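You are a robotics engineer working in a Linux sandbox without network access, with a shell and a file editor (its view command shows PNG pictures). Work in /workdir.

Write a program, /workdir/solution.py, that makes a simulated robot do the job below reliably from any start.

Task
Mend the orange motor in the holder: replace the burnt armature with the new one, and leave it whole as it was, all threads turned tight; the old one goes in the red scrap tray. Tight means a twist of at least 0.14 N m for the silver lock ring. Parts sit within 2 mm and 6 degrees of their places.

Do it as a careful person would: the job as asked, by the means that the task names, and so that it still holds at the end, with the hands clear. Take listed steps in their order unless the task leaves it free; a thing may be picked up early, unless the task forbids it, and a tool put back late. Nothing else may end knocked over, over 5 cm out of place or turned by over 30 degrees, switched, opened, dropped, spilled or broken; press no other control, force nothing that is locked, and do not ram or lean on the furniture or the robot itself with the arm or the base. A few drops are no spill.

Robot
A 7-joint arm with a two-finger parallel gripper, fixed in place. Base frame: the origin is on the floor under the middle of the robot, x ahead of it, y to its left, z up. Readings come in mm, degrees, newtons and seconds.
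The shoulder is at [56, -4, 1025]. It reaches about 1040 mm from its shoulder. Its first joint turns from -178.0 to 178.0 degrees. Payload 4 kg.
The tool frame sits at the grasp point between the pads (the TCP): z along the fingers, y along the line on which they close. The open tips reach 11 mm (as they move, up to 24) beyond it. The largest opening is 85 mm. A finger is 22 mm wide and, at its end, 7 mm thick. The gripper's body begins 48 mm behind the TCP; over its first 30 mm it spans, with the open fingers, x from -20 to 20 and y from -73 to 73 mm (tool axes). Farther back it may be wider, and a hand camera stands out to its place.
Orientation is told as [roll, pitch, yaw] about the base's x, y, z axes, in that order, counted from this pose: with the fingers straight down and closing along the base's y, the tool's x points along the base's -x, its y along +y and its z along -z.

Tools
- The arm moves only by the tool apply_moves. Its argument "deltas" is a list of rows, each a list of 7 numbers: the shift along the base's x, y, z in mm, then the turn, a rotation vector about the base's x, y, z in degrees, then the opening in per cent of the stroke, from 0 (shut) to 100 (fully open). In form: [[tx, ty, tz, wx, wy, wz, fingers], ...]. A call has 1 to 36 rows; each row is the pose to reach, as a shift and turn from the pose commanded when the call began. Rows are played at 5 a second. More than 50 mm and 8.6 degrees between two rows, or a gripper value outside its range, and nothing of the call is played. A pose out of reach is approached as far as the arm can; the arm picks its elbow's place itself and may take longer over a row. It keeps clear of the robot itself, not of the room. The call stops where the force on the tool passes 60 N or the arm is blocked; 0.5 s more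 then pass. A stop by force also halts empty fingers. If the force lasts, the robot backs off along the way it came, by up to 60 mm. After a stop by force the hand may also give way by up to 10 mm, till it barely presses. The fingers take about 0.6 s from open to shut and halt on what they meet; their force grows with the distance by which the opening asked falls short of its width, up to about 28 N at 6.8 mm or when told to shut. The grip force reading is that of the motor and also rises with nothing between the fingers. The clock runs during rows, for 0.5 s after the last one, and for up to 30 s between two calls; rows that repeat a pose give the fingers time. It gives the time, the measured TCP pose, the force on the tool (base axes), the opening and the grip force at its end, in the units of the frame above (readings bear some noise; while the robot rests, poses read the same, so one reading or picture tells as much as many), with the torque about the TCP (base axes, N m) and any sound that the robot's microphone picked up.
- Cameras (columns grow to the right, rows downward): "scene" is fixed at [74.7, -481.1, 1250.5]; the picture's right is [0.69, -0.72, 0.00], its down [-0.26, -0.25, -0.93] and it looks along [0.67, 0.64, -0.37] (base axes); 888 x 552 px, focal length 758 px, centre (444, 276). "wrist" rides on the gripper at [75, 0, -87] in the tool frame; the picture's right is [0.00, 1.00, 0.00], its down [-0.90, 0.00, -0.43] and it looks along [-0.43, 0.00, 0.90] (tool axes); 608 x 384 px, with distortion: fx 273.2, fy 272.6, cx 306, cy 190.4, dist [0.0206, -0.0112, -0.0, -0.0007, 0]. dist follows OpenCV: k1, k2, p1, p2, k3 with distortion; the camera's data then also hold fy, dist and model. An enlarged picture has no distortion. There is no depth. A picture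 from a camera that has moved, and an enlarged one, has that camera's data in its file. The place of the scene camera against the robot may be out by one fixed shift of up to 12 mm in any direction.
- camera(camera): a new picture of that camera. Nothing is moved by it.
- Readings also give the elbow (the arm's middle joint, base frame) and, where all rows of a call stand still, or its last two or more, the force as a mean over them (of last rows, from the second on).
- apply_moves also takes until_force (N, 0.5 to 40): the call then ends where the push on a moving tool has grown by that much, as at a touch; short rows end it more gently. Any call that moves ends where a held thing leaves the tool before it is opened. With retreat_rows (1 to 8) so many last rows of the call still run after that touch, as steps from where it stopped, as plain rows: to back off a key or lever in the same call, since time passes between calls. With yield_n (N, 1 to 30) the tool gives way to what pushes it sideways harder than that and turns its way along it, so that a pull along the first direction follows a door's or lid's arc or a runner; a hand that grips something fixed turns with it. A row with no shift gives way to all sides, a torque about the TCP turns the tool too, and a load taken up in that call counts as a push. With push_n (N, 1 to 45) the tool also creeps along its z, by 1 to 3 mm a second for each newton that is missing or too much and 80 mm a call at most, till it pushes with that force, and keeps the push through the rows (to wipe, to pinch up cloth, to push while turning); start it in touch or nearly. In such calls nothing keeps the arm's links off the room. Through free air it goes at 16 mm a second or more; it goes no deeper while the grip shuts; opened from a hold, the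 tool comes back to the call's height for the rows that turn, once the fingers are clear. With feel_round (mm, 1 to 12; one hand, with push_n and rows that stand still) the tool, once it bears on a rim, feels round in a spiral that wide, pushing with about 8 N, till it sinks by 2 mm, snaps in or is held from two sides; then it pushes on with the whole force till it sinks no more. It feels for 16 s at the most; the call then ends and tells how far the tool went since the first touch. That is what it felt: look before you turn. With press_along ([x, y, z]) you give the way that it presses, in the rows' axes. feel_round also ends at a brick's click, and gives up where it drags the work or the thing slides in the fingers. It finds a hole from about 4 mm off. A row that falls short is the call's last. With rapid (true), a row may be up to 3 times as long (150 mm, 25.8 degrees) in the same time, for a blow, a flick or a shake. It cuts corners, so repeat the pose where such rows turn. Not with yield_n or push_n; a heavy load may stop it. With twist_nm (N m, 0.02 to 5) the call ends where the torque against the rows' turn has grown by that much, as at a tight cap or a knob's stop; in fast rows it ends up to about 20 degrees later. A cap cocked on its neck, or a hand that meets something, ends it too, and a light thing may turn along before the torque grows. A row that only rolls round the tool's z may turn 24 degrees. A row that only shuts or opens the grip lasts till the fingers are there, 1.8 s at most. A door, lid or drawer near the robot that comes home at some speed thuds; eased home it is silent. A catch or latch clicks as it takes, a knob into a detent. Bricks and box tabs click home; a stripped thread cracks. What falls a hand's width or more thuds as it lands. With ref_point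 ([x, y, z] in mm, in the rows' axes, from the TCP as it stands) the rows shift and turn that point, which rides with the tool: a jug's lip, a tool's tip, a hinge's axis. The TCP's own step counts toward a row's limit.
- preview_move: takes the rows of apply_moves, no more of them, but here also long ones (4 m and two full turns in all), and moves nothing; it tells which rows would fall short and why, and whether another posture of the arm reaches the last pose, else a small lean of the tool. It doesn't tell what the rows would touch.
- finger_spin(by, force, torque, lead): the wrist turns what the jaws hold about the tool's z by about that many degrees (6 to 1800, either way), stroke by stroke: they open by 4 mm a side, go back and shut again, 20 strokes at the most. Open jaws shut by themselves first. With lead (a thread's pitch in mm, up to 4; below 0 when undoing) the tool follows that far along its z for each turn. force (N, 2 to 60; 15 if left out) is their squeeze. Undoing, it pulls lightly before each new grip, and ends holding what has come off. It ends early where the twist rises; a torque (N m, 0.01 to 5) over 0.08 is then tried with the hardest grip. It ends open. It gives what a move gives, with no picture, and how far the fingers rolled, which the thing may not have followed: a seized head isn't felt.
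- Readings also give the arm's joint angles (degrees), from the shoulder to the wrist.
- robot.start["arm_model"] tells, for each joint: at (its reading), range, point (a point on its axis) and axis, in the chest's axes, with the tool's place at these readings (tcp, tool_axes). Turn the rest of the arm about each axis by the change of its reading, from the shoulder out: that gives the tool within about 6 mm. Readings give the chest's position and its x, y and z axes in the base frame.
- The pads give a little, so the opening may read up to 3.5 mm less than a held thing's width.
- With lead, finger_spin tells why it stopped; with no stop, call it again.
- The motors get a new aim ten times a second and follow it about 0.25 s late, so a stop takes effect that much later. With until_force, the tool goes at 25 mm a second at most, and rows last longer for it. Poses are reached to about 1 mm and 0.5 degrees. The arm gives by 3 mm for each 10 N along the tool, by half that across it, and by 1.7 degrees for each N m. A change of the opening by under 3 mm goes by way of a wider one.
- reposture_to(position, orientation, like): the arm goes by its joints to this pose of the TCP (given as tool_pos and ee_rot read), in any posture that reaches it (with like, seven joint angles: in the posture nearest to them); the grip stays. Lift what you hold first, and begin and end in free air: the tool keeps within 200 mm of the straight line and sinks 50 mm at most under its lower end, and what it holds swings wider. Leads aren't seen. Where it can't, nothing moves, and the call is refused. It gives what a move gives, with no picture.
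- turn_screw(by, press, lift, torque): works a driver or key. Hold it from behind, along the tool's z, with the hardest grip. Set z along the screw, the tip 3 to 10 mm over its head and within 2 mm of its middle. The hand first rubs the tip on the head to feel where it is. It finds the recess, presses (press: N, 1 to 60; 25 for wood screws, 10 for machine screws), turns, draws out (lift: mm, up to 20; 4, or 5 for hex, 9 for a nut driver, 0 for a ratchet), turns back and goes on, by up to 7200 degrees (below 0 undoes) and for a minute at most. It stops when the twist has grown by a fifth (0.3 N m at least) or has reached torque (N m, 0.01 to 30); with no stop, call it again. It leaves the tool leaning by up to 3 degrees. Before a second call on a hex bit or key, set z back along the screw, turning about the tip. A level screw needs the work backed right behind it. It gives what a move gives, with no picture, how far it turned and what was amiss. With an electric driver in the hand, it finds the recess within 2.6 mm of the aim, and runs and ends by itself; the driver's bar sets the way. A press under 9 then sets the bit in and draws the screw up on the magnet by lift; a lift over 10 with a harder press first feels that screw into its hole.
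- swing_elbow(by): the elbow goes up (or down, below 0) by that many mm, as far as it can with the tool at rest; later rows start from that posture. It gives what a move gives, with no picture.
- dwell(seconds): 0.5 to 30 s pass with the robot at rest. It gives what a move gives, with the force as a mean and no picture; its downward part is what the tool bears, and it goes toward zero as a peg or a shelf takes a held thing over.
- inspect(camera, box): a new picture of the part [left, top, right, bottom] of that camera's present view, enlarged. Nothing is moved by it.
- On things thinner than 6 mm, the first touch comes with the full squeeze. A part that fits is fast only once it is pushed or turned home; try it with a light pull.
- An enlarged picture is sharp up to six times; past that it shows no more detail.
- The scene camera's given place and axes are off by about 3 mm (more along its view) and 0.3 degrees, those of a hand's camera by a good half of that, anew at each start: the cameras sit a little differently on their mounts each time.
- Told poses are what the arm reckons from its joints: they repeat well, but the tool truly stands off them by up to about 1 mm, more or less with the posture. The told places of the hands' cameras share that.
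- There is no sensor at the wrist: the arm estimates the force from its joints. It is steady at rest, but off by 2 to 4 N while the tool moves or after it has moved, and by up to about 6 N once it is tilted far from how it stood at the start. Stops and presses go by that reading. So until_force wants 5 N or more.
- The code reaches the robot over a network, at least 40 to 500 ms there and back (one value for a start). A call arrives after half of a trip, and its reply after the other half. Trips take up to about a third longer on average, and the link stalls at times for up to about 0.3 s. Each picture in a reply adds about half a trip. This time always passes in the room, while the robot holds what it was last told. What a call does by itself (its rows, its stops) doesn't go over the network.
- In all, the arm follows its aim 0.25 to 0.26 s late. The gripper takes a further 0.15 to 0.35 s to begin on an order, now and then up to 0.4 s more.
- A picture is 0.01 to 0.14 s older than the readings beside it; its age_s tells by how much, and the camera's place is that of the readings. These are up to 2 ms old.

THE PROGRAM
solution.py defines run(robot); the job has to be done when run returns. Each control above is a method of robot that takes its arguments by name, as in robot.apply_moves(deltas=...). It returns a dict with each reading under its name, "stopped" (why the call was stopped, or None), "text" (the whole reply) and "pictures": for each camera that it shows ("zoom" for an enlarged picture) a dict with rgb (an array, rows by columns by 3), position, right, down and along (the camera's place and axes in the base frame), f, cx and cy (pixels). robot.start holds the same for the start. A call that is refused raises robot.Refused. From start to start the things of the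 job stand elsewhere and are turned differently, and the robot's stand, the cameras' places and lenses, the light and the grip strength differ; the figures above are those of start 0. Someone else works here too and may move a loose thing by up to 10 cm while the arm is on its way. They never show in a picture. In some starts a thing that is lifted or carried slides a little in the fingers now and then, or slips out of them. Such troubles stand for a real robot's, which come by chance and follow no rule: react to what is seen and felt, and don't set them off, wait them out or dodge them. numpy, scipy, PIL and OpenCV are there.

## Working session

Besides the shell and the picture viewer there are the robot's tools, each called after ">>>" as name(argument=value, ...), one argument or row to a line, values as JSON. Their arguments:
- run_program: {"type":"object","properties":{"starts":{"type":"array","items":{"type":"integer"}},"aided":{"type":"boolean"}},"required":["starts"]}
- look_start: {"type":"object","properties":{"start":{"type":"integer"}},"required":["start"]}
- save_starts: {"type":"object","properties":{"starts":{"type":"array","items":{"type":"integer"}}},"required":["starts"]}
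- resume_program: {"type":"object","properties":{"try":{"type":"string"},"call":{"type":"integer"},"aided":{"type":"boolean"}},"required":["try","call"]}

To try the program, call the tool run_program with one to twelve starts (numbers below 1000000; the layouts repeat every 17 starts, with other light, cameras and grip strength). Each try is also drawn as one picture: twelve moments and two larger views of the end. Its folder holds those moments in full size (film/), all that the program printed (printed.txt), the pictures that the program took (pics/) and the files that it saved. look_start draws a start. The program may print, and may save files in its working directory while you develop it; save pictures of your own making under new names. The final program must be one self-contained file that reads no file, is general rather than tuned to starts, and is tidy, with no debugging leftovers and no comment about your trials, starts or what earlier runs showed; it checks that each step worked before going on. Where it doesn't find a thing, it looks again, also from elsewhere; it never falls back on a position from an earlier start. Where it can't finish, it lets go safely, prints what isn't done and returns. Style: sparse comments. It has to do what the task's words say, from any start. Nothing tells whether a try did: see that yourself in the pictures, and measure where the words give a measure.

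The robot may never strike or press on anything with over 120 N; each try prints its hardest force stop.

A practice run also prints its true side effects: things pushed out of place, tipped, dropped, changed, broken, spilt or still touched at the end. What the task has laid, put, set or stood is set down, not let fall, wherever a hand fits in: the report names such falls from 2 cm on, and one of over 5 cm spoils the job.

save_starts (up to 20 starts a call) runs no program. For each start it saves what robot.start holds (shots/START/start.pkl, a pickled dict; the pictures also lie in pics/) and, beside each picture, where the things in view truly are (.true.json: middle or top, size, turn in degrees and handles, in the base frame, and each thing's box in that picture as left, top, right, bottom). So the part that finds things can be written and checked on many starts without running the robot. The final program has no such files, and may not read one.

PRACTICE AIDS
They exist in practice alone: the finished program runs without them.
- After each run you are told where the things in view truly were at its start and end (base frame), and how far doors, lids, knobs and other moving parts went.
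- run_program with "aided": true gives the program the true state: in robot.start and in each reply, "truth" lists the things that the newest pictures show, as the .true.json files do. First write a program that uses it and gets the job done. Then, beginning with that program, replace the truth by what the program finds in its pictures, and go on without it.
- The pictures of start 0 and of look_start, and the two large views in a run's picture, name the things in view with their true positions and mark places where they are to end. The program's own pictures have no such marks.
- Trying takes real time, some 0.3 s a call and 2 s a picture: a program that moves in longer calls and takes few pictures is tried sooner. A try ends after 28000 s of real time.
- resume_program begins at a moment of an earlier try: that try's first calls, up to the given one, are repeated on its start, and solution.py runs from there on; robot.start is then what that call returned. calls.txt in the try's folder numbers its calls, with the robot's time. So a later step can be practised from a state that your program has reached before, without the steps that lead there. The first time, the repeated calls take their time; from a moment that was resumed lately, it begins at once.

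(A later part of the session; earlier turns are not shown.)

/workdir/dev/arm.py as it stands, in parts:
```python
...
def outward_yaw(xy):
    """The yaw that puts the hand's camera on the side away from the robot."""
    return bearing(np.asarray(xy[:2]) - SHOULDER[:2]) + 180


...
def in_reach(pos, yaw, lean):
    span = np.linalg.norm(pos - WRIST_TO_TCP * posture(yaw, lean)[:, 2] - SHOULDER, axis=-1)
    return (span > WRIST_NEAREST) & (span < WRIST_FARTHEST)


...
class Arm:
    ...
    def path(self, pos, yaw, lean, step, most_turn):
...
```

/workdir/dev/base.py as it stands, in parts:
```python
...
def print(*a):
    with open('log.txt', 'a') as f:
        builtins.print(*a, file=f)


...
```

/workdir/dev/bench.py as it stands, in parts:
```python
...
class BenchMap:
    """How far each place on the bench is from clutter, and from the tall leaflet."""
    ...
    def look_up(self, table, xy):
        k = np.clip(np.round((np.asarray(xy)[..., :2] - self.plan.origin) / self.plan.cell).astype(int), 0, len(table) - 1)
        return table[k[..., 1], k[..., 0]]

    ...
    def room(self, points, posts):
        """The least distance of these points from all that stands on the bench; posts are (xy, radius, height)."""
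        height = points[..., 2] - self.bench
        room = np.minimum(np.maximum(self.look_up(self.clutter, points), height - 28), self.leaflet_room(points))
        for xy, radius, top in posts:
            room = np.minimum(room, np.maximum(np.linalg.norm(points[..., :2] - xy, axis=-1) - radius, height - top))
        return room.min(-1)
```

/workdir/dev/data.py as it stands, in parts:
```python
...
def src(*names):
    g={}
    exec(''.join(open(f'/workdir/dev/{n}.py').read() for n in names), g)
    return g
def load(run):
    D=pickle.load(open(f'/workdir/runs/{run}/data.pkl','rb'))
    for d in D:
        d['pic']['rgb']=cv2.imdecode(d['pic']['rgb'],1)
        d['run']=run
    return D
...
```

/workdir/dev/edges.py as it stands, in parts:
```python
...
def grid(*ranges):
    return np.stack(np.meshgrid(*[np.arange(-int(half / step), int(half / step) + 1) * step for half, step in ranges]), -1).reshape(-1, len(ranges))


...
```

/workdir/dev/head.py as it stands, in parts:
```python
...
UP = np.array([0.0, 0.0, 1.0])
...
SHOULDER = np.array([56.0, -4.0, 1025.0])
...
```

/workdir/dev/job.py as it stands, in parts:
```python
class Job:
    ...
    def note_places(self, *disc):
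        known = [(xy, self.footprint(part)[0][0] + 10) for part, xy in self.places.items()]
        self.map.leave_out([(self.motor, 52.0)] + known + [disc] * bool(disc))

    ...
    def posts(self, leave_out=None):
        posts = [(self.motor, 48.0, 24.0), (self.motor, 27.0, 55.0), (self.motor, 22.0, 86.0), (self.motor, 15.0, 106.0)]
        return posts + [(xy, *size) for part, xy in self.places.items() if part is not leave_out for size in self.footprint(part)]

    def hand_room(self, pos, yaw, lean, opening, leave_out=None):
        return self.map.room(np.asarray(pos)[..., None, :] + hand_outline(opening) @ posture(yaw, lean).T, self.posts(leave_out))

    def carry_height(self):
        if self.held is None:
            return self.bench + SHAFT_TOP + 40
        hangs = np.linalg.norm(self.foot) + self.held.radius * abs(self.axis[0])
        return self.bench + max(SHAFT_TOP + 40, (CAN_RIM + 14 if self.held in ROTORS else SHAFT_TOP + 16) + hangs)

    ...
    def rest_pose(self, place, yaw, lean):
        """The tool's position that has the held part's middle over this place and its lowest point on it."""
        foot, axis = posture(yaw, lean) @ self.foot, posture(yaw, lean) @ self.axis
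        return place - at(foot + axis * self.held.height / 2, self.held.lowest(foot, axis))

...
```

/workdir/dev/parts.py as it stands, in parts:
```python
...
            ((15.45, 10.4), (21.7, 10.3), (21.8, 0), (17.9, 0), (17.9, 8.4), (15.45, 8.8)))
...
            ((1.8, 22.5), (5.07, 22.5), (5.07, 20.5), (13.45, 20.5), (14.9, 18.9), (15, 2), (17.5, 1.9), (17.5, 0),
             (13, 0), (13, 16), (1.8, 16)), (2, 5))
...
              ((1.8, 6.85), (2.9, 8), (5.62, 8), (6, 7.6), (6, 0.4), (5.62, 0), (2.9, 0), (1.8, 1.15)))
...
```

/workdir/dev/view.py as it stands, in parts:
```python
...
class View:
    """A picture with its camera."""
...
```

```bash
cd /workdir; cat dev/view.py dev/fit.py dev/parts.py dev/edges.py
```

```text
def remount(pic, mount):
    """The camera's place and axes, corrected by a shift along the tool's axes and a turn about its own."""
    axes = np.array([pic['right'], pic['down'], pic['along']], float)
    return pic['position'] + axes.T @ EYE_AXES @ mount[:3], Rot.from_rotvec(mount[3:], degrees=True).as_matrix() @ axes


class View:
    """A picture with its camera."""

    def __init__(self, pic, mount=np.zeros(6), gains=1.0):
        self.pic = pic
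        self.rgb = np.asarray(pic['rgb'], np.float32) * np.asarray(gains, np.float32)
        self.eye, self.axes = remount(pic, mount)
        self.K = np.array([[pic['f'], 0, pic['cx']], [0, pic.get('fy', pic['f']), pic['cy']], [0, 0, 1]], float)
        self.dist = np.array(pic.get('dist', np.zeros(5)), float)

    def depth(self, points):
        return (np.asarray(points, float) - self.eye) @ self.axes[2]

    def project(self, points):
        v = (np.asarray(points, float) - self.eye) @ self.axes.T
        z = np.maximum(v[..., 2], 1e-3)
        x, y = np.clip(v[..., 0] / z, -2, 2), np.clip(v[..., 1] / z, -2, 2)
        k1, k2, p1, p2, k3 = self.dist
        r2 = x * x + y * y
        radial = 1 + r2 * (k1 + r2 * (k2 + r2 * k3))
        xd = x * radial + 2 * p1 * x * y + p2 * (r2 + 2 * x * x)
        yd = y * radial + 2 * p2 * x * y + p1 * (r2 + 2 * y * y)
        return np.stack([self.K[0, 0] * xd + self.K[0, 2], self.K[1, 1] * yd + self.K[1, 2]], -1) - 0.5

    def on_level(self, pixels, z):
        """Where the rays through these pixels meet the level z."""
        px = np.asarray(pixels, float) + 0.5
        xy = cv2.undistortPoints(px.reshape(-1, 1, 2), self.K, self.dist).reshape(px.shape)
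        ray = np.concatenate([xy, np.ones(xy.shape[:-1] + (1,))], -1) @ self.axes
        return self.eye + ray * ((z - self.eye[2]) / ray[..., 2:])

    def sample(self, pixels, image=None):
        px = np.asarray(pixels, np.float32)
        image = self.rgb if image is None else image
        grid = px.reshape(-1, px.shape[-2] if px.ndim > 1 else 1, 2)
        out = cv2.remap(image, grid, None, cv2.INTER_LINEAR, borderMode=cv2.BORDER_CONSTANT, borderValue=0)
        return out.reshape(px.shape[:-1] + image.shape[2:])

    def inside(self, pixels, margin=0):
        h, w = self.rgb.shape[:2]
        return np.all((pixels >= margin) & (pixels <= np.array([w, h]) - 1 - margin), -1)


def hues(rgb):
    green = rgb[..., 1] + 5
    return np.log((rgb[..., 0] + 5) / green), np.log((rgb[..., 2] + 5) / green)


def coloured(rgb, name, light=WOOD[1]):
    """Which pixels have the named colour; light is the green value of the bench in this picture."""
    r, b = hues(rgb)
    level = rgb[..., 1] / light
    return {'blue': lambda: (b > 0.45) & (r < -0.2),
            'green': lambda: (r < -0.3) & (b < -0.05),
            'red': lambda: (r > 0.7) & (b > -0.3),
            'copper': lambda: (r > 0.5) & (b < -0.5),
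            'brass': lambda: (r > 0.0) & (r < 0.45) & (b < -0.55),
            'pale': lambda: (np.abs(r) < 0.12) & (b > -0.17) & (b < 0.25) & (level > 0.55),
            'dark': lambda: (rgb.max(-1) < 0.45 * light) & (np.abs(r) < 0.45),
            'wood': lambda: (np.abs(r - 0.19) < 0.11) & (np.abs(b + 0.28) < 0.16) & (level > 0.55)}[name]()


def spread(mask, cells):
    return cv2.dilate(mask.astype(np.uint8), cv2.getStructuringElement(cv2.MORPH_ELLIPSE, (2 * cells + 1,) * 2)) > 0


def shrink(mask, cells):
    return ~spread(~mask, cells)


def hull(mask):
    corners = cv2.convexHull(np.argwhere(mask)[:, ::-1].astype(np.int32))
    return cv2.fillConvexPoly(np.zeros(mask.shape, np.uint8), corners, 1) > 0


def blobs(mask, least=1):
    n, labels, stats, centres = cv2.connectedComponentsWithStats(mask.astype(np.uint8))
    return [(centres[k], stats[k], labels == k) for k in range(1, n) if stats[k, 4] >= least]


class Plan:
    """A view redrawn from straight above, true to scale at the level z."""

    def __init__(self, view, centre, z, half, cell):
        self.cell, self.z = cell, z
        n = int(half / cell)
        self.origin = np.asarray(centre[:2], float) - n * cell
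        k = np.arange(2 * n + 1) * cell
        self.xy = np.stack(np.meshgrid(k, k), -1) + self.origin
        self.pixels = view.project(np.dstack([self.xy, np.full(self.xy.shape[:2], z)]))
        self.seen = view.inside(self.pixels)
        self.rgb = view.sample(self.pixels)

    def place(self, cell):
        return self.origin + np.asarray(cell, float) * self.cell


def trace(view, points, outward, reach, contrast):
    """Finds the edge near each model point; gives its pixel, the image normal and its strength."""
    t = np.linspace(-reach, reach, 2 * int(np.ceil(reach / 0.1)) + 1)
    line = view.project(points[:, None] + outward[:, None] * t[:, None])
    c = gaussian_filter1d(view.sample(line), 1.5, axis=1, order=1, mode='nearest')
    g = np.linalg.norm(c, axis=-1) if contrast is None else -c @ contrast
    g[~view.inside(line, 2)] = 0
    k = np.clip((g * (1 - 0.4 * (t / reach) ** 2)).argmax(1), 1, len(t) - 2)
    i = np.arange(len(k))
    lo, mid, hi = g[i, k - 1], g[i, k], g[i, k + 1]
    sub = np.clip(0.5 * (hi - lo) / np.maximum(2 * mid - lo - hi, 1e-6), -1, 1)
    return points + outward * (t[k] + sub * (t[1] - t[0]))[:, None], mid


@dataclass(frozen=True)
class Part:
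    name: str
    colour: str
    height: float
    seat: float        # its foot above the bench when it sits in the motor
    width: float       # between the pads
    tips: float        # the finger tips above its foot
    waist: float       # where it is gripped when it has fallen over
    clear: float       # how well its outline matches when it is in plain view
    profile: tuple     # (radius, height) round its section
    faint: tuple = ()  # corners of the section that show no edge

    @property
    def radius(self):
        return max(r for r, h in self.profile)

    def lowest(self, foot, axis, up=UP):
        """The height of the part's lowest point."""
        r, h = np.array([*self.profile, (0.0, self.height)]).T
        return foot @ up + np.min(h * (axis @ up) - r * np.linalg.norm(np.cross(axis, up)))


ROTOR = ((0, 73.3), (1.1, 73.3), (1.6, 72.8), (1.6, 56.4), (3.7, 56.4), (4.05, 47.4), (8.5, 44), (9.5, 40.2), (11.5, 40.2),
         (11.5, 20.4), (9, 20.4), (7, 15), (1.6, 14), (1.6, 0), (0, 0))
RING = Part('lock ring', 'pale', 10.4, 75.0, 44.1, 1.2, 5.2, 0.68,
            ((15.45, 10.4), (21.7, 10.3), (21.8, 0), (17.9, 0), (17.9, 8.4), (15.45, 8.8)))
BELL = Part('end bell', 'blue', 22.5, 80.0, 30.1, 3.5, 11.0, 0.8,
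            ((1.8, 22.5), (5.07, 22.5), (5.07, 20.5), (13.45, 20.5), (14.9, 18.9), (15, 2), (17.5, 1.9), (17.5, 0),
             (13, 0), (13, 16), (1.8, 16)), (2, 5))
SPACER = Part('spacer', 'pale', 8.0, 88.0, 12.1, 1.2, 4.2, 0.73,
              ((1.8, 6.85), (2.9, 8), (5.62, 8), (6, 7.6), (6, 0.4), (5.62, 0), (2.9, 0), (1.8, 1.15)))
PLATE = Part('brush plate', 'green', 10.3, 77.4, 22.7, 3.6, 1.6, 0.75, ((4.4, 2.65), (14.7, 2.65), (14.7, 0.6), (4.4, 0.6)))
BURNT = Part('burnt armature', 'dark', 73.3, 32.0, 7.7, 48.8, 53.0, 0.4, ROTOR, (0, 3, 6, 10, 11, 14))
NEW = Part('new armature', 'copper', 73.3, 32.0, 7.7, 48.8, 53.0, 0.47, ROTOR, (0, 3, 6, 10, 11, 14))
ROTORS = (BURNT, NEW)


class Edges:
    """How strongly, and which way, the colours change at each pixel of a view."""

    def __init__(self, view, blur):
        self.view = view
        shade = cv2.GaussianBlur(np.log(view.rgb + 12), (0, 0), blur)
        dy, dx = (g * blur for g in np.gradient(shade, axis=(0, 1)))
        size = np.sqrt((dx * dx + dy * dy).mean(-1)) + 1e-6
        self.field = np.dstack([(dx * dx - dy * dy).mean(-1), 2 * (dx * dy).mean(-1)]) / (size * (size + 0.025))[..., None]

    def pattern(self, points, along):
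        pixels = self.view.project(points)
        t = self.view.project(points + 0.1 * along) - pixels
        t /= np.linalg.norm(t, axis=-1, keepdims=True) + 1e-9
        return pixels, np.stack([t[..., 1] ** 2 - t[..., 0] ** 2, -2 * t[..., 0] * t[..., 1]], -1)

    def match(self, points, along):
        """For points of an outline and the way it runs there: near 1 on such an edge, near 0 elsewhere."""
        pixels, weights = self.pattern(points, along)
        return (self.view.sample(pixels, self.field) * weights).sum(-1)

    def match_shifted(self, points, along, shifts):
        """The same, with the outline's picture shifted by each of these numbers of pixels."""
        pixels, weights = self.pattern(points, along)
        return np.einsum('snk,nk->sn', self.view.sample(pixels + shifts[:, None], self.field), weights)


@cache
def section(part):
    drawn = cv2.fillPoly(np.zeros((800, 250), np.uint8), [np.round(np.array(part.profile) * 10).astype(np.int32)], 1)
    return cv2.erode(drawn, np.ones((3, 3)))


def solid(part, points):
    """Which points, given in the part's own frame, lie inside it."""
    r, h = np.hypot(points[..., 0], points[..., 1]), points[..., 2]
    return (section(part)[np.clip(h * 10, 0, 799).astype(int), np.clip(r * 10, 0, 249).astype(int)] > 0) & (h > 0)


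def outline(part, foot, axes, eye):
    """Points on the edges that the part shows to this eye, and the way each edge runs."""
    eye = axes.T @ (eye - foot)
    points, along = [], []
    for k, (r, h) in enumerate(part.profile):
        if k not in part.faint:
            for a in np.linspace(0, 360, int(10 + 8 * np.sqrt(r)), endpoint=False):
                points.append(at(r * heading(a), h))
                along.append(at(heading(a + 90), 0))
        r0, h0 = part.profile[k - 1]
        if h0 - h > 5 and abs(r0 - r) < 0.5 and np.hypot(*eye[:2]) > r:
            count = 6 if abs(eye[2]) > np.hypot(*eye[:2]) else int(h0 - h) + 2
            for side in (-1, 1):
                a = bearing(eye) + side * np.degrees(np.arccos(r / np.hypot(*eye[:2])))
                points += [at(r * heading(a), z) for z in np.linspace(h + 1, h0 - 1, count)]
                along += [UP] * count
    points, along = np.array(points), np.array(along)
    sight = (eye - points) / np.linalg.norm(eye - points, axis=1, keepdims=True)
    seen = ~solid(part, points[:, None] + sight[:, None] * np.geomspace(0.4, 45, 60)[:, None]).any(1)
    return foot + points[seen] @ axes.T, along[seen] @ axes.T


def grid(*ranges):
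    return np.stack(np.meshgrid(*[np.arange(-int(half / step), int(half / step) + 1) * step for half, step in ranges]), -1).reshape(-1, len(ranges))


def fit_outline(view, part, foot, axes, reach, leeway=np.eye(3)):
    """Shifts the part, by up to reach along the rows of leeway, to where its outline matches best."""
    scale = view.K[0, 0] / view.depth(foot + axes[:, 2] * part.height)
    step = max(0.3, 0.8 / scale, max(reach) / 40)
    for step, spans in ((step, reach), (step / 4, np.minimum(reach, step * 1.1))):
        points, along = outline(part, foot, axes, view.eye)
        shifts = grid(*[(span, step) for span in spans]) @ leeway
        edges = Edges(view, max(1.2, 0.7 * step * scale))
        match = np.concatenate([edges.match(points + s[:, None], along).mean(-1) for s in np.array_split(shifts, len(shifts) // 4000 + 1)])
        foot = foot + shifts[match.argmax()]
    return foot, match.max()


def fit_held(view, part, foot, axes, pivot):
    """The pose of a part that may have slid down, or swung about, the grip at pivot; the y of axes is the closing line."""
    points, along = outline(part, np.zeros(3), np.eye(3), axes.T @ (view.eye - foot))
    slide = min(part.height - part.tips + 3, 20.0)
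    slack = np.array([1.0, 0.7, 8.0, 4.0])

    def pose(q):
        turned = axes @ Rot.from_euler('y', q[3], degrees=True).as_matrix()
        return pivot + axes @ q[:3] + turned @ (axes.T @ (foot - pivot)), turned

    def match(q, edges):
        place, turned = pose(q)
        return edges.match(place + points @ turned.T, along @ turned.T).mean()

    def cost(q, edges):
        return 0.02 * np.sum(np.log1p((q / slack) ** 2)) - match(q, edges)

    coarse, fine = Edges(view, max(1.2, 0.25 * view.K[0, 0] / view.depth(pivot))), Edges(view, 1.3)
    tries = np.insert(grid((1.0, 0.5), (slide, 0.5), (12.0, 3.0)), 1, 0, axis=1)
    q = min(tries[tries[:, 2] < 3.5], key=lambda q: cost(q, coarse))
    for edges in (coarse, fine):
        first = q + np.vstack([np.zeros(4), np.diag([0.3, 0.3, 0.4, 1.0])])
        q = minimize(cost, q, (edges,), 'Nelder-Mead', options={'initial_simplex': first, 'xatol': 0.03, 'fatol': 1e-3}).x
    return *pose(q), match(q, fine)


def tower_heading(view, foot):
    """The heading of the line through the brush plate's two towers, if they show."""
    u, v = np.linspace(6, 10.6, 5), np.linspace(-2.6, 2.6, 5)
    points = np.array([(a, b, PLATE.height) for a in (5.3, 11.35) for b in v] + [(a, b, PLATE.height) for b in (-3.6, 3.6) for a in u])
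    along = np.repeat(np.eye(3)[[1, 0]], 10, axis=0)
    turns = Rot.from_euler('z', np.arange(360)[:, None], degrees=True).as_matrix().transpose(0, 2, 1)
    match = Edges(view, 2.0).match(foot + points @ turns, along @ turns).mean(-1).reshape(2, 180).mean(0)
    return float(match.argmax()) if match.max() > 0.4 else None
```

```bash
cd /workdir; cat dev/fallen.py dev/bench.py dev/calib.py dev/run.py
```

```text
def attitudes(part):
    """Axes for each way in which the part can come to rest."""
    tilts, step = {SPACER: (range(0, 91, 15), 15), BURNT: (range(54, 127, 12), 4), NEW: (range(54, 127, 12), 4)}.get(part, (range(0, 181, 10), 10))
    return [Rot.from_euler('yz', [tilt, towards], degrees=True).as_matrix() for tilt in tilts
            for towards in np.linspace(0, 360, 1 + int(360 / step * np.sin(np.radians(tilt))), endpoint=False)]


def fit_fallen(views, part, near, reach):
    """The foot and axis of a part that may lie in any way, on or over the level of near, and how well two views match it."""
    first, half, doubt = views[0], part.height / 2, 0.3 * part.clear
    scale = first.K[0, 0] / first.depth(near)
    coarse, fine = ([Edges(view, max(1.3, blur * scale)) for view in views] for blur in (0.7, 0.25))
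    shifts = grid((reach, 1.1), (reach, 1.1)) * scale
    guesses = []
    for axes in attitudes(part):
        above = near[2] - part.lowest(-half * axes[:, 2], axes[:, 2])
        points, along = outline(part, -half * axes[:, 2], axes, first.eye - at(near, above))
        for z in (above, above + 15):
            middle = first.on_level(first.project(near), z)
            merit = (coarse[0].match_shifted(middle + points, along, shifts) - doubt).sum(-1)
            middle = first.on_level(first.project(middle) + shifts[merit.argmax()], z)
            line = first.on_level(np.tile(first.project(middle), (16, 1)), z + np.linspace(-3, 12, 16)[:, None] - 5 * (z > above))
            shape, way = outline(part, -half * axes[:, 2], axes, views[1].eye - middle)
            second = (coarse[1].match(line[:, None] + shape, way) - doubt).sum(-1)
            guesses.append((merit.max() + second.max(), line[second.argmax()], axes))

    def refine(middle, axes):
        for edges in (coarse, fine):
            shapes = [outline(part, -half * UP, np.eye(3), axes.T @ (view.eye - middle)) for view in views]

            def pose(q):
                return middle + q[:3], axes @ Rot.from_rotvec([*q[3:], 0], degrees=True).as_matrix()

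            def match(q):
                centre, turned = pose(q)
                return np.concatenate([e.match(centre + points @ turned.T, along @ turned.T) for e, (points, along) in zip(edges, shapes)])

            simplex = np.vstack([np.zeros(5), np.diag([0.6, 0.6, 1.5, 4.0, 4.0])])
            q = minimize(lambda q: -match(q).sum(), np.zeros(5), method='Nelder-Mead', options={'initial_simplex': simplex, 'xatol': 0.05, 'fatol': 0.05}).x
            found, (middle, axes) = match(q), pose(q)
        foot = middle - half * axes[:, 2]
        sunk = max(0.0, near[2] - 2.5 - part.lowest(foot, axes[:, 2]))
        return (found - doubt).sum() - 10 * sunk, foot, axes[:, 2], found.mean()

    kept = []
    for _, middle, axes in sorted(guesses, key=lambda g: -g[0]):
        if len(kept) < 8 and all(axes[:, 2] @ a[:, 2] < 0.9 or gap(middle, m) > 4 for m, a in kept):
            kept.append((middle, axes))
    return max((refine(*guess) for guess in kept), key=lambda r: r[0])[1:]


def share_of(colour, view, points):
    return np.mean(coloured(view.sample(view.project(points)), colour))


def identify(views, part, near, reach):
    """The foot and axis of the part, if these two views show it."""
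    foot, axis, match = fit_fallen(views, part, near, reach)
    if match < 0.6 * part.clear:
        return None
    if part is NEW and share_of('copper', views[0], foot + axis * np.linspace(42, 56, 30)[:, None]) < 0.25:
        return None
    if part is PLATE:
        # The disc looks alike from both sides, but for the towers.
        towers = share_of('brass', views[0], foot + axis * part.waist + grid((9, 1.0), (9, 1.0)) @ views[0].axes[:2]) > 0.08
        if towers != (axis @ (views[0].eye - foot) > 0):
            foot, axis = foot + 2 * part.waist * axis, -axis
    if part in ROTORS and abs(axis[2]) < 0.1:
        level = at(heading(bearing(axis)), 0)
        foot, axis = foot + (axis - level) * part.height / 2, level
    return foot, axis


def changed(plan, before):
    """The cells of a plan that look different in an earlier one."""
    now, old = (cv2.blur(np.dstack([0.5 * np.log(p.rgb[..., 1] + 5), *hues(p.rgb)]), (3, 3)) for p in (plan, before))
    near = np.ones((7, 7))
    return (np.maximum(now - cv2.dilate(old, near), cv2.erode(old, near) - now).max(-1) > 0.16) | ~before.seen


def standing_lean(axis):
    """The lean of the hand at which a part with this axis in the tool frame is upright."""
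    return np.degrees(np.arctan2(axis[0], -axis[2]))


def resting_lean(part, axis):
    """The lean for setting it down: near enough to upright to settle so, or else on its side."""
    wanted = standing_lean(axis)
    lean = np.clip(wanted, *LEANS)
    if abs(wanted - lean) > (8 if part in ROTORS else 45) and part is not PLATE:
        return np.clip(wanted - np.copysign(90, wanted), *LEANS)
    return lean


def side_grip(part, foot, axis, yaw, lean, width):
    """The tool's position for a grip on a fallen part that keeps the tips off the bench, now and when it is set down."""
    R = posture(yaw, lean)
    later = R @ posture(yaw, resting_lean(part, R.T @ axis)).T @ UP
    across, deep = (grid((9, 0.5), (6, 0.5)) + [0, 8]).T
    tips = foot + axis * part.waist - across[:, None] * R[:, 0] + deep[:, None] * R[:, 2]
    corners = tips + np.array([-11, 11])[:, None, None] * R[:, 0]
    merit = np.minimum(np.minimum(11 - abs(across), deep), 6) + 0.05 * deep
    merit += 6 * np.minimum(corners[..., 2].min(0) - part.lowest(foot, axis) - 1.3, 0)
    merit += 0.7 * np.minimum((corners @ later).min(0) - part.lowest(foot, axis, later) - (5 if part is PLATE else 1), 0)
    if axis[2] > -0.6:
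        merit += 3 * np.minimum(((corners - foot) @ axis).min(0) - min(part.tips, part.waist - 3), 0)
    return tips[merit.argmax()] - tip_reach(width) * R[:, 2], merit.max()


def motor_guesses(view):
    """Places where the scene picture shows a bell-sized blue patch, those with orange under them first."""
    found = []
    for centre, box, _ in blobs(coloured(view.rgb, 'blue'), 12):
        p = view.on_level(centre, USUAL_BENCH + 93)
        size = box[2] * view.depth(p) / view.K[0, 0] / 30
        if view.depth(p) > 200 and 300 < gap(p, SHOULDER) < 850 and 0.5 < size < 2:
            front = bearing(view.eye - p)
            can = [at(p[:2] + 17.5 * heading(front + a), USUAL_BENCH + h) for a in range(-70, 71, 10) for h in range(56, 72, 3)]
            r, b = hues(view.sample(view.project(can)))
            found.append((2 * min(np.mean(r - b > 0.9), 0.3) - abs(np.log(size)), p[:2]))
    return [xy for score, xy in sorted(found, key=lambda f: -f[0])]


def bells_from_above(view):
    """Pixels of the round, bell-sized blue patches."""
    out = []
    for centre, box, mask in blobs(spread(coloured(view.rgb, 'blue'), 1), 60):
        size = box[2:4] * view.depth(view.on_level(centre, USUAL_BENCH + 98)) / view.K[0, 0]
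        if np.all((size > 24) & (size < 48)):
            out.append(box[:2] + (box[2:4] - 1) / 2)
    return out


def wood_colour(view, centre, z):
    plan = Plan(view, centre, z, 200, 4.0)
    rgb = plan.rgb[plan.seen & (plan.pixels[..., 1] < ABOVE_FINGERS)]
    r, b = hues(rgb)
    rgb = rgb[(r > 0.02) & (r < 0.4) & (b < -0.08) & (b > -0.55)]
    if len(rgb) < 200:
        raise Trouble('the bench top is not to be seen')
    return np.median(rgb[rgb[:, 1] > np.percentile(rgb[:, 1], 30)], axis=0)


def find_tray(view, centre, bench):
    """The middle of the red tray and the heading of its long side."""
    plan = Plan(view, centre, bench + TRAY_RIM, 450, 1.5)
    for _, _, mask in blobs(shrink(spread(coloured(plan.rgb, 'red') & plan.seen, 2), 2), 2500):
        middle, (a, b), angle = cv2.minAreaRect(np.argwhere(shrink(mask, 2))[:, ::-1].astype(np.float32))
        long, short = (max(a, b) + 5) * plan.cell, (min(a, b) + 5) * plan.cell
        if abs(long - 135) < 16 and abs(short - 100) < 16:
            return plan.place(middle), angle + 90 * (b > a)
    return None


def bare(rgb, light):
    """Cells of a plan that show plain wood, away from any sharp edge."""
    shade = np.log(cv2.GaussianBlur(rgb[..., 1], (0, 0), 1.0) + 5)
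    return coloured(rgb, 'wood', light) & (np.hypot(*np.gradient(shade)) < 0.05)


def cover(view, plan, posts, bench):
    """The cells of a plan that these (xy, radius, height) posts hide from the view."""
    mask = np.zeros(plan.seen.shape, np.uint8)
    for xy, radius, height in posts:
        rims = [at(xy + (radius + 4) * heading(a), bench + h) for a in range(0, 360, 20) for h in (0, height + 4)]
        cells = (view.on_level(view.project(rims), plan.z)[:, :2] - plan.origin) / plan.cell
        cv2.fillConvexPoly(mask, cv2.convexHull(np.round(cells).astype(np.int32)), 1)
    return mask > 0


def copper_spots(views, centre, bench):
    """Places where both views show an armature's worth of copper at the height of one standing in its block."""
    plans = [Plan(v, centre, bench + BLOCK_FOOT + 45, 300, 1.5) for v in views]
    both = np.all([spread(coloured(p.rgb, 'copper') & p.seen, 1) for p in plans], axis=0)
    found = [(box[4], plans[0].place(c)) for c, box, _ in blobs(both, 30) if max(box[2:4]) * plans[0].cell < 40]
    return [xy for size, xy in sorted(found, key=lambda f: -f[0]) if gap(xy, centre) > 45]


class BenchMap:
    """How far each place on the bench is from clutter, and from the tall leaflet."""

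    def __init__(self, views, centre, bench):
        self.bench = bench
        plans = [Plan(v, centre, bench, 420, 2.0) for v in views]
        self.plan = plans[0]
        wood, white = False, True
        for view, p in zip(views, plans):
            seen, light = p.seen & (p.pixels[..., 1] < ABOVE_FINGERS), wood_colour(view, centre, bench)[1]
            rgb = cv2.blur(p.rgb, (2, 2))
            wood = wood | bare(rgb, light) & seen
            white = white & (coloured(rgb, 'pale', light) | ~seen)
        self.top = spread(hull(max(blobs(shrink(wood, 2)), key=lambda b: b[1][4])[2]), 3)
        self.wood = wood & self.top
        tall = np.zeros(wood.shape, bool)
        for _, _, mask in blobs(shrink(white & ~wood & self.top & self.plan.seen, 2), 1000):
            tall |= hull(mask)
        self.tall, self.edge = self.distances(spread(tall, 2)), self.distances(~self.top)
        self.leave_out([])

    def leave_out(self, known):
        """Takes the (xy, radius) discs of known things out of the clutter."""
        clutter = self.top & ~self.wood
        for xy, radius in known:
            clutter &= np.linalg.norm(self.plan.xy - xy, axis=-1) > radius
        self.clutter = self.distances(spread(shrink(clutter, 1), 1))

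    def distances(self, mask):
        return np.minimum(cv2.distanceTransform((~mask).astype(np.uint8), cv2.DIST_L2, 5), 500) * self.plan.cell

    def look_up(self, table, xy):
        k = np.clip(np.round((np.asarray(xy)[..., :2] - self.plan.origin) / self.plan.cell).astype(int), 0, len(table) - 1)
        return table[k[..., 1], k[..., 0]]

    def is_open(self, xy):
        return self.look_up(self.edge, xy) > 5 and self.look_up(self.tall, xy) > 5

    def leaflet_room(self, points):
        return np.maximum(self.look_up(self.tall, points), points[..., 2] - self.bench - 275)

    def room(self, points, posts):
        """The least distance of these points from all that stands on the bench; posts are (xy, radius, height)."""
        height = points[..., 2] - self.bench
        room = np.minimum(np.maximum(self.look_up(self.clutter, points), height - 28), self.leaflet_room(points))
        for xy, radius, top in posts:
            room = np.minimum(room, np.maximum(np.linalg.norm(points[..., :2] - xy, axis=-1) - radius, height - top))
        return room.min(-1)


def find_bush(view, near, z):
    """The middle of the brass bush on the bell, at the level z."""
    plan = Plan(view, near, z, 18, 0.2)
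    discs = [box for _, box, _ in blobs(shrink(plan.rgb[..., 0] - plan.rgb[..., 2] > 15, 1), 400)
             if np.abs(box[2:4] * plan.cell - 10).max() < 2.5]
    if len(discs) != 1:
        return None
    circle = np.array([*plan.place(discs[0][:2] + (discs[0][2:4] - 1) / 2), 5.0])
    outward = np.array([at(heading(a), 0) for a in range(0, 360, 6)])
    for reach in (1.2, 0.5):
        edge, _ = trace(view, at(circle, z) + circle[2] * outward, outward, reach, np.array([1.0, 0.3, 0.0]))
        fit = least_squares(lambda c: np.linalg.norm(edge[:, :2] - c[:2], axis=1) - c[2], circle, loss='soft_l1', f_scale=0.05)
        circle = fit.x
    return at(circle, z) if np.median(np.abs(fit.fun)) < 0.08 else None


def solve_mount(sightings, z=None):
    """The bush's place and the camera's mounting error, from (picture, direction in camera axes) pairs."""
    def misses(q):
        out = []
        for pic, ray in sightings:
            eye, axes = remount(pic, q[3:])
            v = axes @ (q[:3] - eye)
            out += list((v[:2] - ray[:2] / ray[2] * v[2]) / 0.12)
        return np.concatenate([out, q[3:6] / 2.0, q[6:] / 0.18, [0.0 if z is None else (q[2] - z) / 0.2]])
    pic, ray = sightings[-1]
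    eye, axes = remount(pic, np.zeros(6))
    fit = least_squares(misses, np.concatenate([eye + ray @ axes, np.zeros(6)]), x_scale=[1] * 6 + [0.1] * 3)
    return fit.x[:3], fit.x[3:], 0.12 * np.abs(fit.fun[:2 * len(sightings)]).max()


def run(robot):
    job = Job(robot)
    todo = job.steps()
    try:
        job.mend(todo)
    except (Trouble, Slipped, robot.Refused) as trouble:
        print(f'Stopped: {trouble}. Not done: {", ".join(name for name, _ in todo) or "nothing"}.')
        job.back_off()
```

```bash
cd /workdir; cat dev/dbg.py dev/h.py dev/x2.py dev/x3.py dev/lg.sh dev/events.py dev/data.py; ls runs | tail -30
```

```text
import builtins, pickle, traceback, sys
TRUTH, DATA, STATE, SNAP = {}, [], {}, {}
KEYS = {'silver lock ring': 'lock ring', 'blue end bell': 'end bell', 'cream shaft spacer': 'spacer', 'green brush plate': 'brush plate',
        'burnt armature': 'burnt armature', 'new armature': 'new armature', 'red scrap tray': 'tray', 'beech block': 'block', 'motor leaflet': 'leaflet'}
PARTS = {p.name: p for p in (RING, BELL, SPACER, PLATE, NEW, BURNT)}


def short(x):
    if isinstance(x, (np.ndarray, float)):
        return np.round(x, 2).tolist()
    if isinstance(x, (tuple, list)):
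        return [short(y) for y in x]
    return x.name if isinstance(x, Part) else x if isinstance(x, (str, int, bool, dict, np.generic, type(None))) else '_'


def log(*a):
    with open('log.txt', 'a') as f:
        builtins.print(*[short(x) for x in a], file=f)


def traced(f, name):
    def inner(*a, **k):
        out = f(*a, **k)
        log('   >', name, [x for x in a if isinstance(x, Part)], out)
        return out
    return inner


def snapshot(job):
    return dict(motor=job.motor, bench=job.bench, mount=job.mount, gains=job.gains, tray=job.tray, foot=job.foot, axis=job.axis,
                plate_turn=job.plate_turn, plate_heading=job.plate_heading, held=job.held and job.held.name,
                places={p.name: xy for p, xy in job.places.items()}, todo=len(STATE['todo']), grip=job.arm.grip)


class Spy:
    def __init__(self, robot):
        self._r, self.start, self.Refused, self.n = robot, robot.start, robot.Refused, 0
        if 'wrist' not in (self.start.get('pictures') or {}):
            self.start = dict(self.start, pictures=robot.camera(camera='wrist')['pictures'])
        self.note('start', {}, robot.start)

    def note(self, name, kw, r):
        job = STATE.get('job')
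        frames = []
        f = sys._getframe()
        while f:
            if isinstance(f.f_locals.get('self'), Job) and f.f_code.co_name not in ('inner', 'mend', 'move', 'zoom', 'close_up', 'look'):
                frames.append(f.f_code.co_name)
                if isinstance(f.f_locals.get('part'), Part):
                    STATE['part'] = f.f_locals['part'].name
            f = f.f_back
        where = '<'.join(frames)
        moved = []
        for t in r.get('truth', []):
            k = KEYS.get(t['name'])
            if k and 'centre' in t:
                old = TRUTH.get(k)
                if old is None or np.abs(np.subtract(old['centre'], t['centre'])).max() > 1.5 or abs(old.get('tilt', 0) - t.get('tilt', 0)) > 2:
                    moved.append(k)
                TRUTH[k] = t
        held = job.held.name if job and job.held else None
        line = f"{self.n} t={r.get('clock', '')} {name} {where} [{STATE.get('part')}]"
        if name == 'preview_move':
            line += ' ' + r['text'].replace('\n', ' | ')[:300]
        elif 'tool_pos' in r and name not in ('camera', 'inspect'):
            line += f" pos={r['tool_pos']} rot={r['ee_rot']} F={r['contact_force']} w={r['width']} q={[round(q) for q in r['joint angles']]}"
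            skip = ('chest', 'elbow', 'joint', 'clock', 'tool_pos', 'ee_rot', 'contact_force', 'wrist_torque', 'width', 'grip_force', 'mean force')
            extra = ' | '.join(l for l in r['text'].splitlines() if not l.startswith(skip))
            extra = extra.replace("the force on the tool changed by as much as was asked; the commanded pose now lies on the row's line, as far along as the tool got", 'TOUCH')
            if extra:
                line += ' !! ' + extra
            if held in TRUTH and any(KEYS.get(t['name']) == held for t in r.get('truth', [])):
                R = Rot.from_euler('xyz', r['ee_rot'], degrees=True).as_matrix() @ DOWN
                line += f" HELD {held} {np.round(R.T @ (np.array(TRUTH[held]['centre']) - r['tool_pos']), 1).tolist()} tilt {TRUTH[held].get('tilt')}"
        for k in moved:
            if k != held:
                line += f" MOVED {k} {TRUTH[k]['centre']} yaw {TRUTH[k].get('yaw')} tilt {TRUTH[k].get('tilt')}"
        log(line)
        if job:
            SNAP[self.n] = snapshot(job)
        if name in ('camera', 'inspect') and job:
            pic = dict(next(iter(r['pictures'].values())))
            pic['rgb'] = cv2.imencode('.png', np.asarray(pic['rgb'], np.uint8))[1]
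            DATA.append(dict(snapshot(job), n=self.n, where=where, pic=pic, truth=dict(TRUTH), pos=job.arm.pos, R=job.arm.R, width=job.arm.width,
                             part=STATE.get('part')))

    def __getattr__(self, name):
        def call(**kw):
            r = getattr(self._r, name)(**kw)
            self.n += 1
            self.note(name, kw, r)
            return r
        return call


for _n in ('fit_outline', 'tower_heading', 'solve_mount', 'fit_fallen', 'identify'):
    globals()[_n] = traced(globals()[_n], _n)
for _n in ('see_in_motor', 'lower_to', 'grip_depth', 'free_spot', 'spot_is_bare', 'choose_grasp', 'burnt_is_in_tray', 'clues', 'best_reachable'):
    setattr(Job, _n, traced(getattr(Job, _n), _n))
_detour = Job.detour


def _logged_detour(self, *a):
    via = _detour(self, *a)
    if via is not None:
        log('   > detour', via)
    return via


Job.detour = _logged_detour
_fit_held = fit_held


def fit_held(view, part, foot, axes, pivot):
    f, a, m = _fit_held(view, part, foot, axes, pivot)
    log('   > fit_held', part, 'shift', axes.T @ (f - foot), 'pitch', float(np.degrees(np.arcsin(axes[:, 0] @ a[:, 2]))), 'match', m / part.clear)
    return f, a, m


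def run(robot):
    job = STATE['job'] = Job(Spy(robot))
    todo = STATE['todo'] = job.steps()
    try:
        globals().get('dev_main', Job.mend)(job, todo)
        log('DONE')
    except Exception:
        log('FAILED', traceback.format_exc()[-900:])
        print('FAILED', traceback.format_exc()[-200:])
        try:
            job.look()
            job.back_off()
        except Exception:
            log(traceback.format_exc()[-300:])
    pickle.dump(DATA, open('data.pkl', 'wb'))
    pickle.dump(SNAP, open('snap.pkl', 'wb'))


def restore(job, run, n):
    snap = pickle.load(open(f'/workdir/runs/{run}/snap.pkl', 'rb'))[n]
    for k in ('motor', 'bench', 'mount', 'gains', 'tray', 'foot', 'axis', 'plate_turn', 'plate_heading'):
        setattr(job, k, snap[k])
    job.held = PARTS.get(snap['held'])
    job.places = {PARTS[k]: v for k, v in snap['places'].items()}
    job.arm.grip = snap['grip']
    views = []
    for d in pickle.load(open(f'/workdir/runs/{run}/data.pkl', 'rb')):
        if d['where'].startswith('overlook<survey') and d['n'] <= n:
            views.append(View(dict(d['pic'], rgb=cv2.imdecode(d['pic']['rgb'], 1)), job.mount, job.gains))
    job.first_views, job.map, job.first_joints = views[:2], BenchMap(views[-2:], job.motor, job.bench), job.arm.joints
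    job.note_places()
    todo = STATE['todo']
    del todo[:len(todo) - snap['todo']]


def spill(job, part, pick, lean, height, yaw=None, where=None):
    """Takes a part at one lean and drops it at another."""
    STATE['part'] = part.name
    if part is BURNT:
        job.see_in_motor(part)
        job.take_from_motor(part, 0)
    else:
        foot = at(job.places[part], job.bench + BLOCK_FOOT * (part is NEW))
        yaws = (job.plate_turn - 90, job.plate_turn + 90) if part is PLATE else outward_yaw(foot) + np.arange(-150, 151, 15)
        best = job.best_reachable([(min(job.hand_room(job.grasp_pose(part, foot, y, n), y, n, part.width + 16, part), 14) - 0.02 * abs(wrap(y - outward_yaw(foot))) - 0.3 * abs(n - pick),
                                    job.grasp_pose(part, foot, y, n), y, n) for y in yaws for n in (pick, pick / 2, 0)])
        pos, y, n = best
        job.travel(at(pos, job.carry_height()), y, n, part.width + 16)
        job.move(pos + 20 * UP)
        assert job.close_on(part, foot)
        del job.places[part]
        job.rise(6.0)
    xy, y = job.free_spot(36 if part in ROTORS else 28, lambda yaw: job.rest_pose(np.zeros(3), yaw, lean), lean, job.arm.width + 18)
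    xy = xy if where is None else where
    y = y if yaw is None else yaw
    pos = job.rest_pose(at(xy, job.bench + height), y, lean)
    job.travel(at(pos, max(job.carry_height(), pos[2])), y, lean)
    job.arm.go(pos, step=10.0, until_force=10)
    job.held = None
    job.arm.jaws(job.arm.width + 25)
    job.arm.jaws(job.arm.width)


def report(job, part, tag):
    job.overlook(job.motor, 40.0)
    t = TRUTH[part.name]
    log('=====', tag, part, t['centre'], 'tilt', t['tilt'], 'places', job.places.get(part))


def trial(job, part, *a, **k):
    spill(job, part, *a, **k)
    report(job, part, 'dropped')
    try:
        if part is BURNT:
            job.discard()
        elif part is NEW:
            job.install(NEW)
        else:
            job.recover(part)
    except Trouble as e:
        log('===== TROUBLE', str(e))
        job.back_off()
    report(job, part, 'recovered')


def dev_main(job, todo):
    restore(job, '018_start120', 104)
    trial(job, BELL, -30, 62, 6)
    trial(job, SPACER, -24, 62, 5)
    trial(job, RING, -30, 62, 25)
    trial(job, PLATE, -30, 62, 4)
    trial(job, BURNT, 0, 60, 15)
    trial(job, NEW, 0, 60, 15)
#!/bin/bash
# lg.sh RUN FROM TO : compact log
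sed -e 's/apply_moves/mv/' -e 's/ t=[0-9.]*//' -e 's/\(mv\|camera\|inspect\|preview_move\) \([a-z_]*\(<[a-z_]*\)\?\)[a-z_<]*/\2/' -e 's/ F=\[[^,]*, [^,]*, \([^]]*\)\]/ Fz=\1/' -e 's/, /,/g' -e 's/out of reach,approached as far as the arm can/OOR/' /workdir/runs/$1/log.txt | grep -v 'every row is in reach' | awk -v a=${2:-0} -v b=${3:-9999} '/^[0-9]/{n=$1} n>=a&&n<=b' | cut -c1-${4:-200}
import sys,glob,re
for f in sorted(glob.glob(f'/workdir/runs/{sys.argv[1]}*/log.txt')):
    L=open(f).read().splitlines(); ev=[]; last=''; n=''
    for l in L:
        m=re.match(r'(\d+) t=\S* (\S+) (\S*) \[([^]]*)\]',l)
        if m: n,last,part=m[1],m[3],m[4]
        if '!!' in l and 'TOUCH' not in l and 'finger_spin' not in l: ev.append(f"{n} {last.split('<')[0]} {part}: {l.split('!!')[1][:60]}")
        if 'TOUCH' in l and not re.search(r' (lower_to|feel_bench|scrap|touch_down)',l): ev.append(f"{n} touch in {last}")
        if '> clues' in l: ev.append(f"{n} search {part}")
        if '> detour' in l: ev.append(f"{n} detour")
        m=re.search(r'> lower_to \[\] (\S+)',l)
        if m and abs(float(m[1]))>1.6: ev.append(f"{n} {last.split('<')[1]} {part} high {m[1]}")
        m=re.search(r'fit_held (.*) shift \[(.*)\] pitch (\S+) match (\S+)',l)
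        if m:
            s=[float(x) for x in m[2].split(',')]
            if max(map(abs,s))>2 or abs(float(m[3]))>4 or float(m[4])<0.7: ev.append(f"{n} held {m[1]} {s} p{m[3]} m{m[4]}")
        if re.search(r'see_in_motor .* None',l): ev.append(f"{n} not in motor {part}")
        if re.search(r'(spot_is_bare|burnt_is_in_tray) .* False',l): ev.append(f"{n} {l.split()[1]} False")
    spins=[re.search(r'rolled: (\S+)',l)[1][:-2]+('T' if 'torque' in l else '') for l in L if 'finger_spin' in l]
    print(f.split('/')[-2], 'DONE' if L[-1]=='DONE' else 'FAILED', ' '.join(spins)); 
    if ev: print('    '+'; '.join(ev)[:int(sys.argv[2]) if len(sys.argv)>2 else 900])
import pickle, sys, numpy as np, cv2
sys.path.insert(0,'/workdir')
def src(*names):
    g={}
    exec(''.join(open(f'/workdir/dev/{n}.py').read() for n in names), g)
    return g
def load(run):
    D=pickle.load(open(f'/workdir/runs/{run}/data.pkl','rb'))
    for d in D:
        d['pic']['rgb']=cv2.imdecode(d['pic']['rgb'],1)
        d['run']=run
    return D
def sheet(ims, cols, width, labels=None, out='/workdir/v.png'):
    t=[]
    for i,im in enumerate(ims):
        im=np.clip(im,0,255).astype(np.uint8)
        h=int(im.shape[0]*width/im.shape[1])
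        im=cv2.resize(im,(width,h),interpolation=cv2.INTER_AREA if width<im.shape[1] else cv2.INTER_CUBIC).copy()
        if labels: cv2.putText(im,str(labels[i]),(3,14),cv2.FONT_HERSHEY_SIMPLEX,0.45,(255,255,0),1,cv2.LINE_AA)
        t.append(im)
    H=max(i.shape[0] for i in t)
    t=[np.pad(i,((0,H-i.shape[0]+2),(0,2),(0,0))) for i in t]
    while len(t)%cols: t.append(np.zeros_like(t[0]))
    cv2.imwrite(out,np.vstack([np.hstack(t[k:k+cols]) for k in range(0,len(t),cols)])[...,::-1])
015_start1
015_start10
015_start11
015_start13
015_start14
015_start2
015_start3
015_start4
015_start6
015_start7
015_start8
015_start9
016_start2
017_start11
017_start13
017_start14
018_start114
018_start115
018_start116
018_start117
018_start118
018_start119
018_start120
018_start121
018_start122
018_start123
018_start124
018_start125
019_start120
020_start120
```

```bash
cd /workdir; dev/lg.sh 020_start120 0 999 220; cat > dev/t_spot2.py <<'EOF'
import sys; sys.path.insert(0,'/workdir/dev')
from data import *
g=src('head','arm','view','fit','parts','edges','fallen','bench','calib','job'); globals().update(g)
D=load('018_start120'); S=pickle.load(open('runs/020_start120/snap.pkl','rb'))
PARTS = {p.name: p for p in (RING, BELL, SPACER, PLATE, NEW, BURNT)}
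n=sorted(S)[-4]; snap=S[n]; print(n,snap)
job=Job.__new__(Job)
for k in ('motor', 'bench', 'mount', 'gains', 'tray', 'foot', 'axis', 'plate_turn', 'plate_heading'): setattr(job,k,snap[k])
job.held=BELL; job.places={PARTS[k]:v for k,v in snap['places'].items()}
views=[View(d['pic'],job.mount,job.gains) for d in D if d['where'].startswith('overlook<survey') and d['n']<=104]
job.map=BenchMap(views[-2:],job.motor,job.bench); job.note_places()
radius=28; lean=62; opening=48
xy = grid((340, 10.0), (340, 10.0)) + job.motor
reach = np.linalg.norm(xy - SHOULDER[:2], axis=1)
xy = xy[(reach < 699) & (reach > 380) & (job.map.look_up(job.map.edge, xy) > radius + 30)]
foot = np.column_stack([xy, np.full(len(xy), job.bench)])
own = job.map.room(foot[:, None], job.posts()) - radius
foot=foot[own>6]; print(len(xy),len(foot))
for turn in range(-120,121,30):
    yaw=outward_yaw(job.motor)+turn
    off=job.rest_pose(np.zeros(3),yaw,lean)
    pos=foot+off
    hand=job.hand_room(pos,yaw,lean,opening)
    print(turn,off.round(1),(hand>5).sum(),hand.max().round(1),in_reach(pos,yaw,lean).sum(),in_reach(pos*[1,1,0]+job.carry_height()*UP,yaw,lean).sum())
EOF
python3 dev/t_spot2.py
```

```text
0 start  [None] pos=[451.8,-107.9,1051.9] rot=[0.1,24.8,-179.2] Fz=-2.2 w=85.1 q=[-29,-1,-6,112,-14,47,31] MOVED new armature [646.0,-83.0,802.0] yaw -56.0 tilt 0 MOVED end bell [681.0,25.0,771.0] yaw -90.0 tilt 0 MOVED 
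1 best_reachable [end bell] would fall short: row 4,5 (row 4: joint 6 at its end (1 is at the shoulder); short by 50.0 mm and 9.0 degrees; no clear posture reaches the last pose from here; it does with the tool turned by
2 best_reachable [end bell] would fall short: row 4,5 (row 4: joint 6 at its end (1 is at the shoulder); short by 48.0 mm and 9.0 degrees; no clear posture reaches the last pose from here; it does with the tool turned by
3 best_reachable [end bell] would fall short: row 4,5 (row 4: joint 6 at its end (1 is at the shoulder); short by 48.0 mm and 9.0 degrees; no clear posture reaches the last pose from here; it does with the tool turned by
4 best_reachable [end bell] would fall short: row 5,6 (row 5: joint 6 at its end (1 is at the shoulder); short by 42.0 mm and 8.0 degrees; no clear posture reaches the last pose from here; it does with the tool turned by
5 best_reachable [end bell] would fall short: row 5,6 (row 5: joint 6 at its end (1 is at the shoulder); short by 41.0 mm and 8.0 degrees; no clear posture reaches the last pose from here; it does with the tool turned by
6 best_reachable [end bell] would fall short: row 6,7 (row 6: joint 6 at its end (1 is at the shoulder); short by 26.0 mm and 6.0 degrees; no clear posture reaches the last pose from here; it does with the tool turned by
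7 best_reachable [end bell] would fall short: row 5,6 (row 5: joint 6 at its end (1 is at the shoulder); short by 27.0 mm and 6.0 degrees; no clear posture reaches the last pose from here; it does with the tool turned by
   > best_reachable [] [[684.33,13.51,787.7],107.62,-30]
9 travel [end bell] pos=[683.9,13.3,905.6] rot=[-0.4,-29.6,108.0] Fz=-0.5 w=46.5 q=[-13,62,-6,36,-21,95,-62]
10  [end bell] pos=[684.5,13.6,807.7] rot=[-0.1,-29.7,107.5] Fz=-0.7 w=46.5 q=[-13,68,-5,43,-21,84,-57]
11 close_on [end bell] pos=[684.6,13.9,787.5] rot=[-0.1,-29.7,107.5] Fz=1.7 w=46.5 q=[-13,69,-5,43,-21,83,-56]
12 close_on [end bell] pos=[684.3,14.2,787.7] rot=[-0.2,-29.7,107.5] Fz=1.4 w=30.0 q=[-13,69,-5,44,-21,82,-56]
13 rise [end bell] pos=[683.9,13.8,919.3] rot=[-0.2,-29.7,107.5] Fz=-0.7 w=30.0 q=[-13,62,-5,35,-22,97,-63] HELD end bell [-1.1,-0.2,19.4] tilt 0
   > best_reachable [] None
FAILED ck (most recent call last):
  File "solution.py",line 1529,in run
    globals().get('dev_main',Job.mend)(job,todo)
    ~~~~~~~~~~~~~~~~~~~~~~~~~~~~~~~~~~~^^^^^^^^^^^
  File "solution.py",line 1612,in dev_main
    trial(job,BELL,-30,62,6)
    ~~~~~^^^^^^^^^^^^^^^^^^^^^^^
  File "solution.py",line 1595,in trial
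    spill(job,part,*a,**k)
    ~~~~~^^^^^^^^^^^^^^^^^^^^
  File "solution.py",line 1577,in spill
    xy,y = job.free_spot(36 if part in ROTORS else 28,lambda yaw: job.rest_pose(np.zeros(3),yaw,lean),lean,job.arm.width + 18)
            ~~~~~~~~~~~~~^^^^^^^^^^^^^^^^^^^^^^^^^^^^^^^^^^^^^^^^^^^^^^^^^^^^^^^^^^^^^^^^^^^^^^^^^^^^^^^^^^^^^^^^^^^^^^^^^^^^^^^^^^^
  File "solution.py",line 1428,in inner
    out = f(*a,**k)
  File "solution.py",line 957,in free_spot
    raise Trouble('there is no room on the bench')
<run_path>.Trouble: there is no room on the bench

14  [end bell]
   > best_reachable [] [[699.88,13.79,787.7],90.96,-29.7]
   > free_spot [] [[699.69,24.73],90.96]
16 travel<park [end bell] pos=[700.1,13.6,919.3] rot=[-0.1,-29.5,91.1] Fz=-0.4 w=30.0 q=[-14,56,-4,46,-26,85,-73] HELD end bell [-1.9,0.9,19.8] tilt 0
17 spot_is_bare<park [end bell]
   > spot_is_bare [] True
18 see_held<park [end bell]
   > fit_held end bell shift [0.22,0.92,-0.4] pitch -0.18 match 1.01
19 park<back_off [end bell] pos=[700.7,13.6,803.8] rot=[-0.1,-29.5,91.1] Fz=1.4 w=30.0 q=[-14,64,-4,53,-27,72,-67] HELD end bell [-1.7,0.5,20.2] tilt 0
20 lower_to<park [end bell] pos=[700.0,13.9,788.0] rot=[-0.1,-29.5,91.1] Fz=0.4 w=30.0 q=[-14,65,-4,53,-27,71,-66] !! stopped in row 15: TOUCH HELD end bell [-1.3,-0.2,20.3] tilt 0
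   > lower_to [] -0.2
21 let_go<park [end bell] pos=[700.1,13.9,788.0] rot=[-0.1,-29.5,91.1] Fz=0.0 w=43.9 q=[-14,65,-4,53,-27,71,-66]
22 let_go<park [end bell] pos=[700.7,13.8,818.5] rot=[-0.1,-29.5,91.1] Fz=0.8 w=43.9 q=[-14,62,-4,52,-27,74,-68]
23 see_on_bench<park [end bell]
   > fit_outline ['end bell'] [[699.54,24.58,760.07],0.82]
24 back_off [end bell] pos=[700.6,14.1,929.8] rot=[-0.1,-29.5,91.1] Fz=-1.6 w=43.9 q=[-13,56,-3,45,-26,86,-74]
21 {'motor': array([579.69289811,   4.73053039]), 'bench': np.float64(760.0730757900974), 'mount': array([ 0.20286622, -0.19673633,  0.77190146, -0.09332584, -0.02431743,
       -0.05862283]), 'gains': array([1.14053594, 1.08553429, 1.01090636]), 'tray': (array([ 558.39438359, -228.39208715]), 86.98721313476562), 'foot': array([ 4.18046211,  0.91588967, 29.87539332]), 'axis': array([-0.49546095, -0.        , -0.86863022]), 'plate_turn': np.float64(91.0), 'plate_heading': 90.0, 'held': None, 'places': {'new armature': array([642.46971962, -82.84927099]), 'lock ring': array([540.29289811, -95.71946961]), 'spacer': array([480.74289811, -15.71946961]), 'brush plate': array([ 689.91789811, -175.56946961])}, 'todo': 7, 'grip': 51.76470588235294}
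1222 103
-120 [ 9.1 14.5 27.9] 8 22.0 26 27
-90 [ 0.6 17.1 27.9] 0 0.0 94 97
-60 [-8.  15.1 27.9] 0 4.0 103 102
-30 [-14.5   9.1  27.9] 7 8.0 75 74
0 [-17.1   0.6  27.9] 3 6.0 19 16
30 [-15.1  -8.   27.9] 2 7.4 57 53
60 [ -9.1 -14.5  27.9] 1 5.6 95 90
90 [ -0.6 -17.1  27.9] 0 4.4 87 87
120 [  8.  -15.1  27.9] 5 14.4 35 35
```

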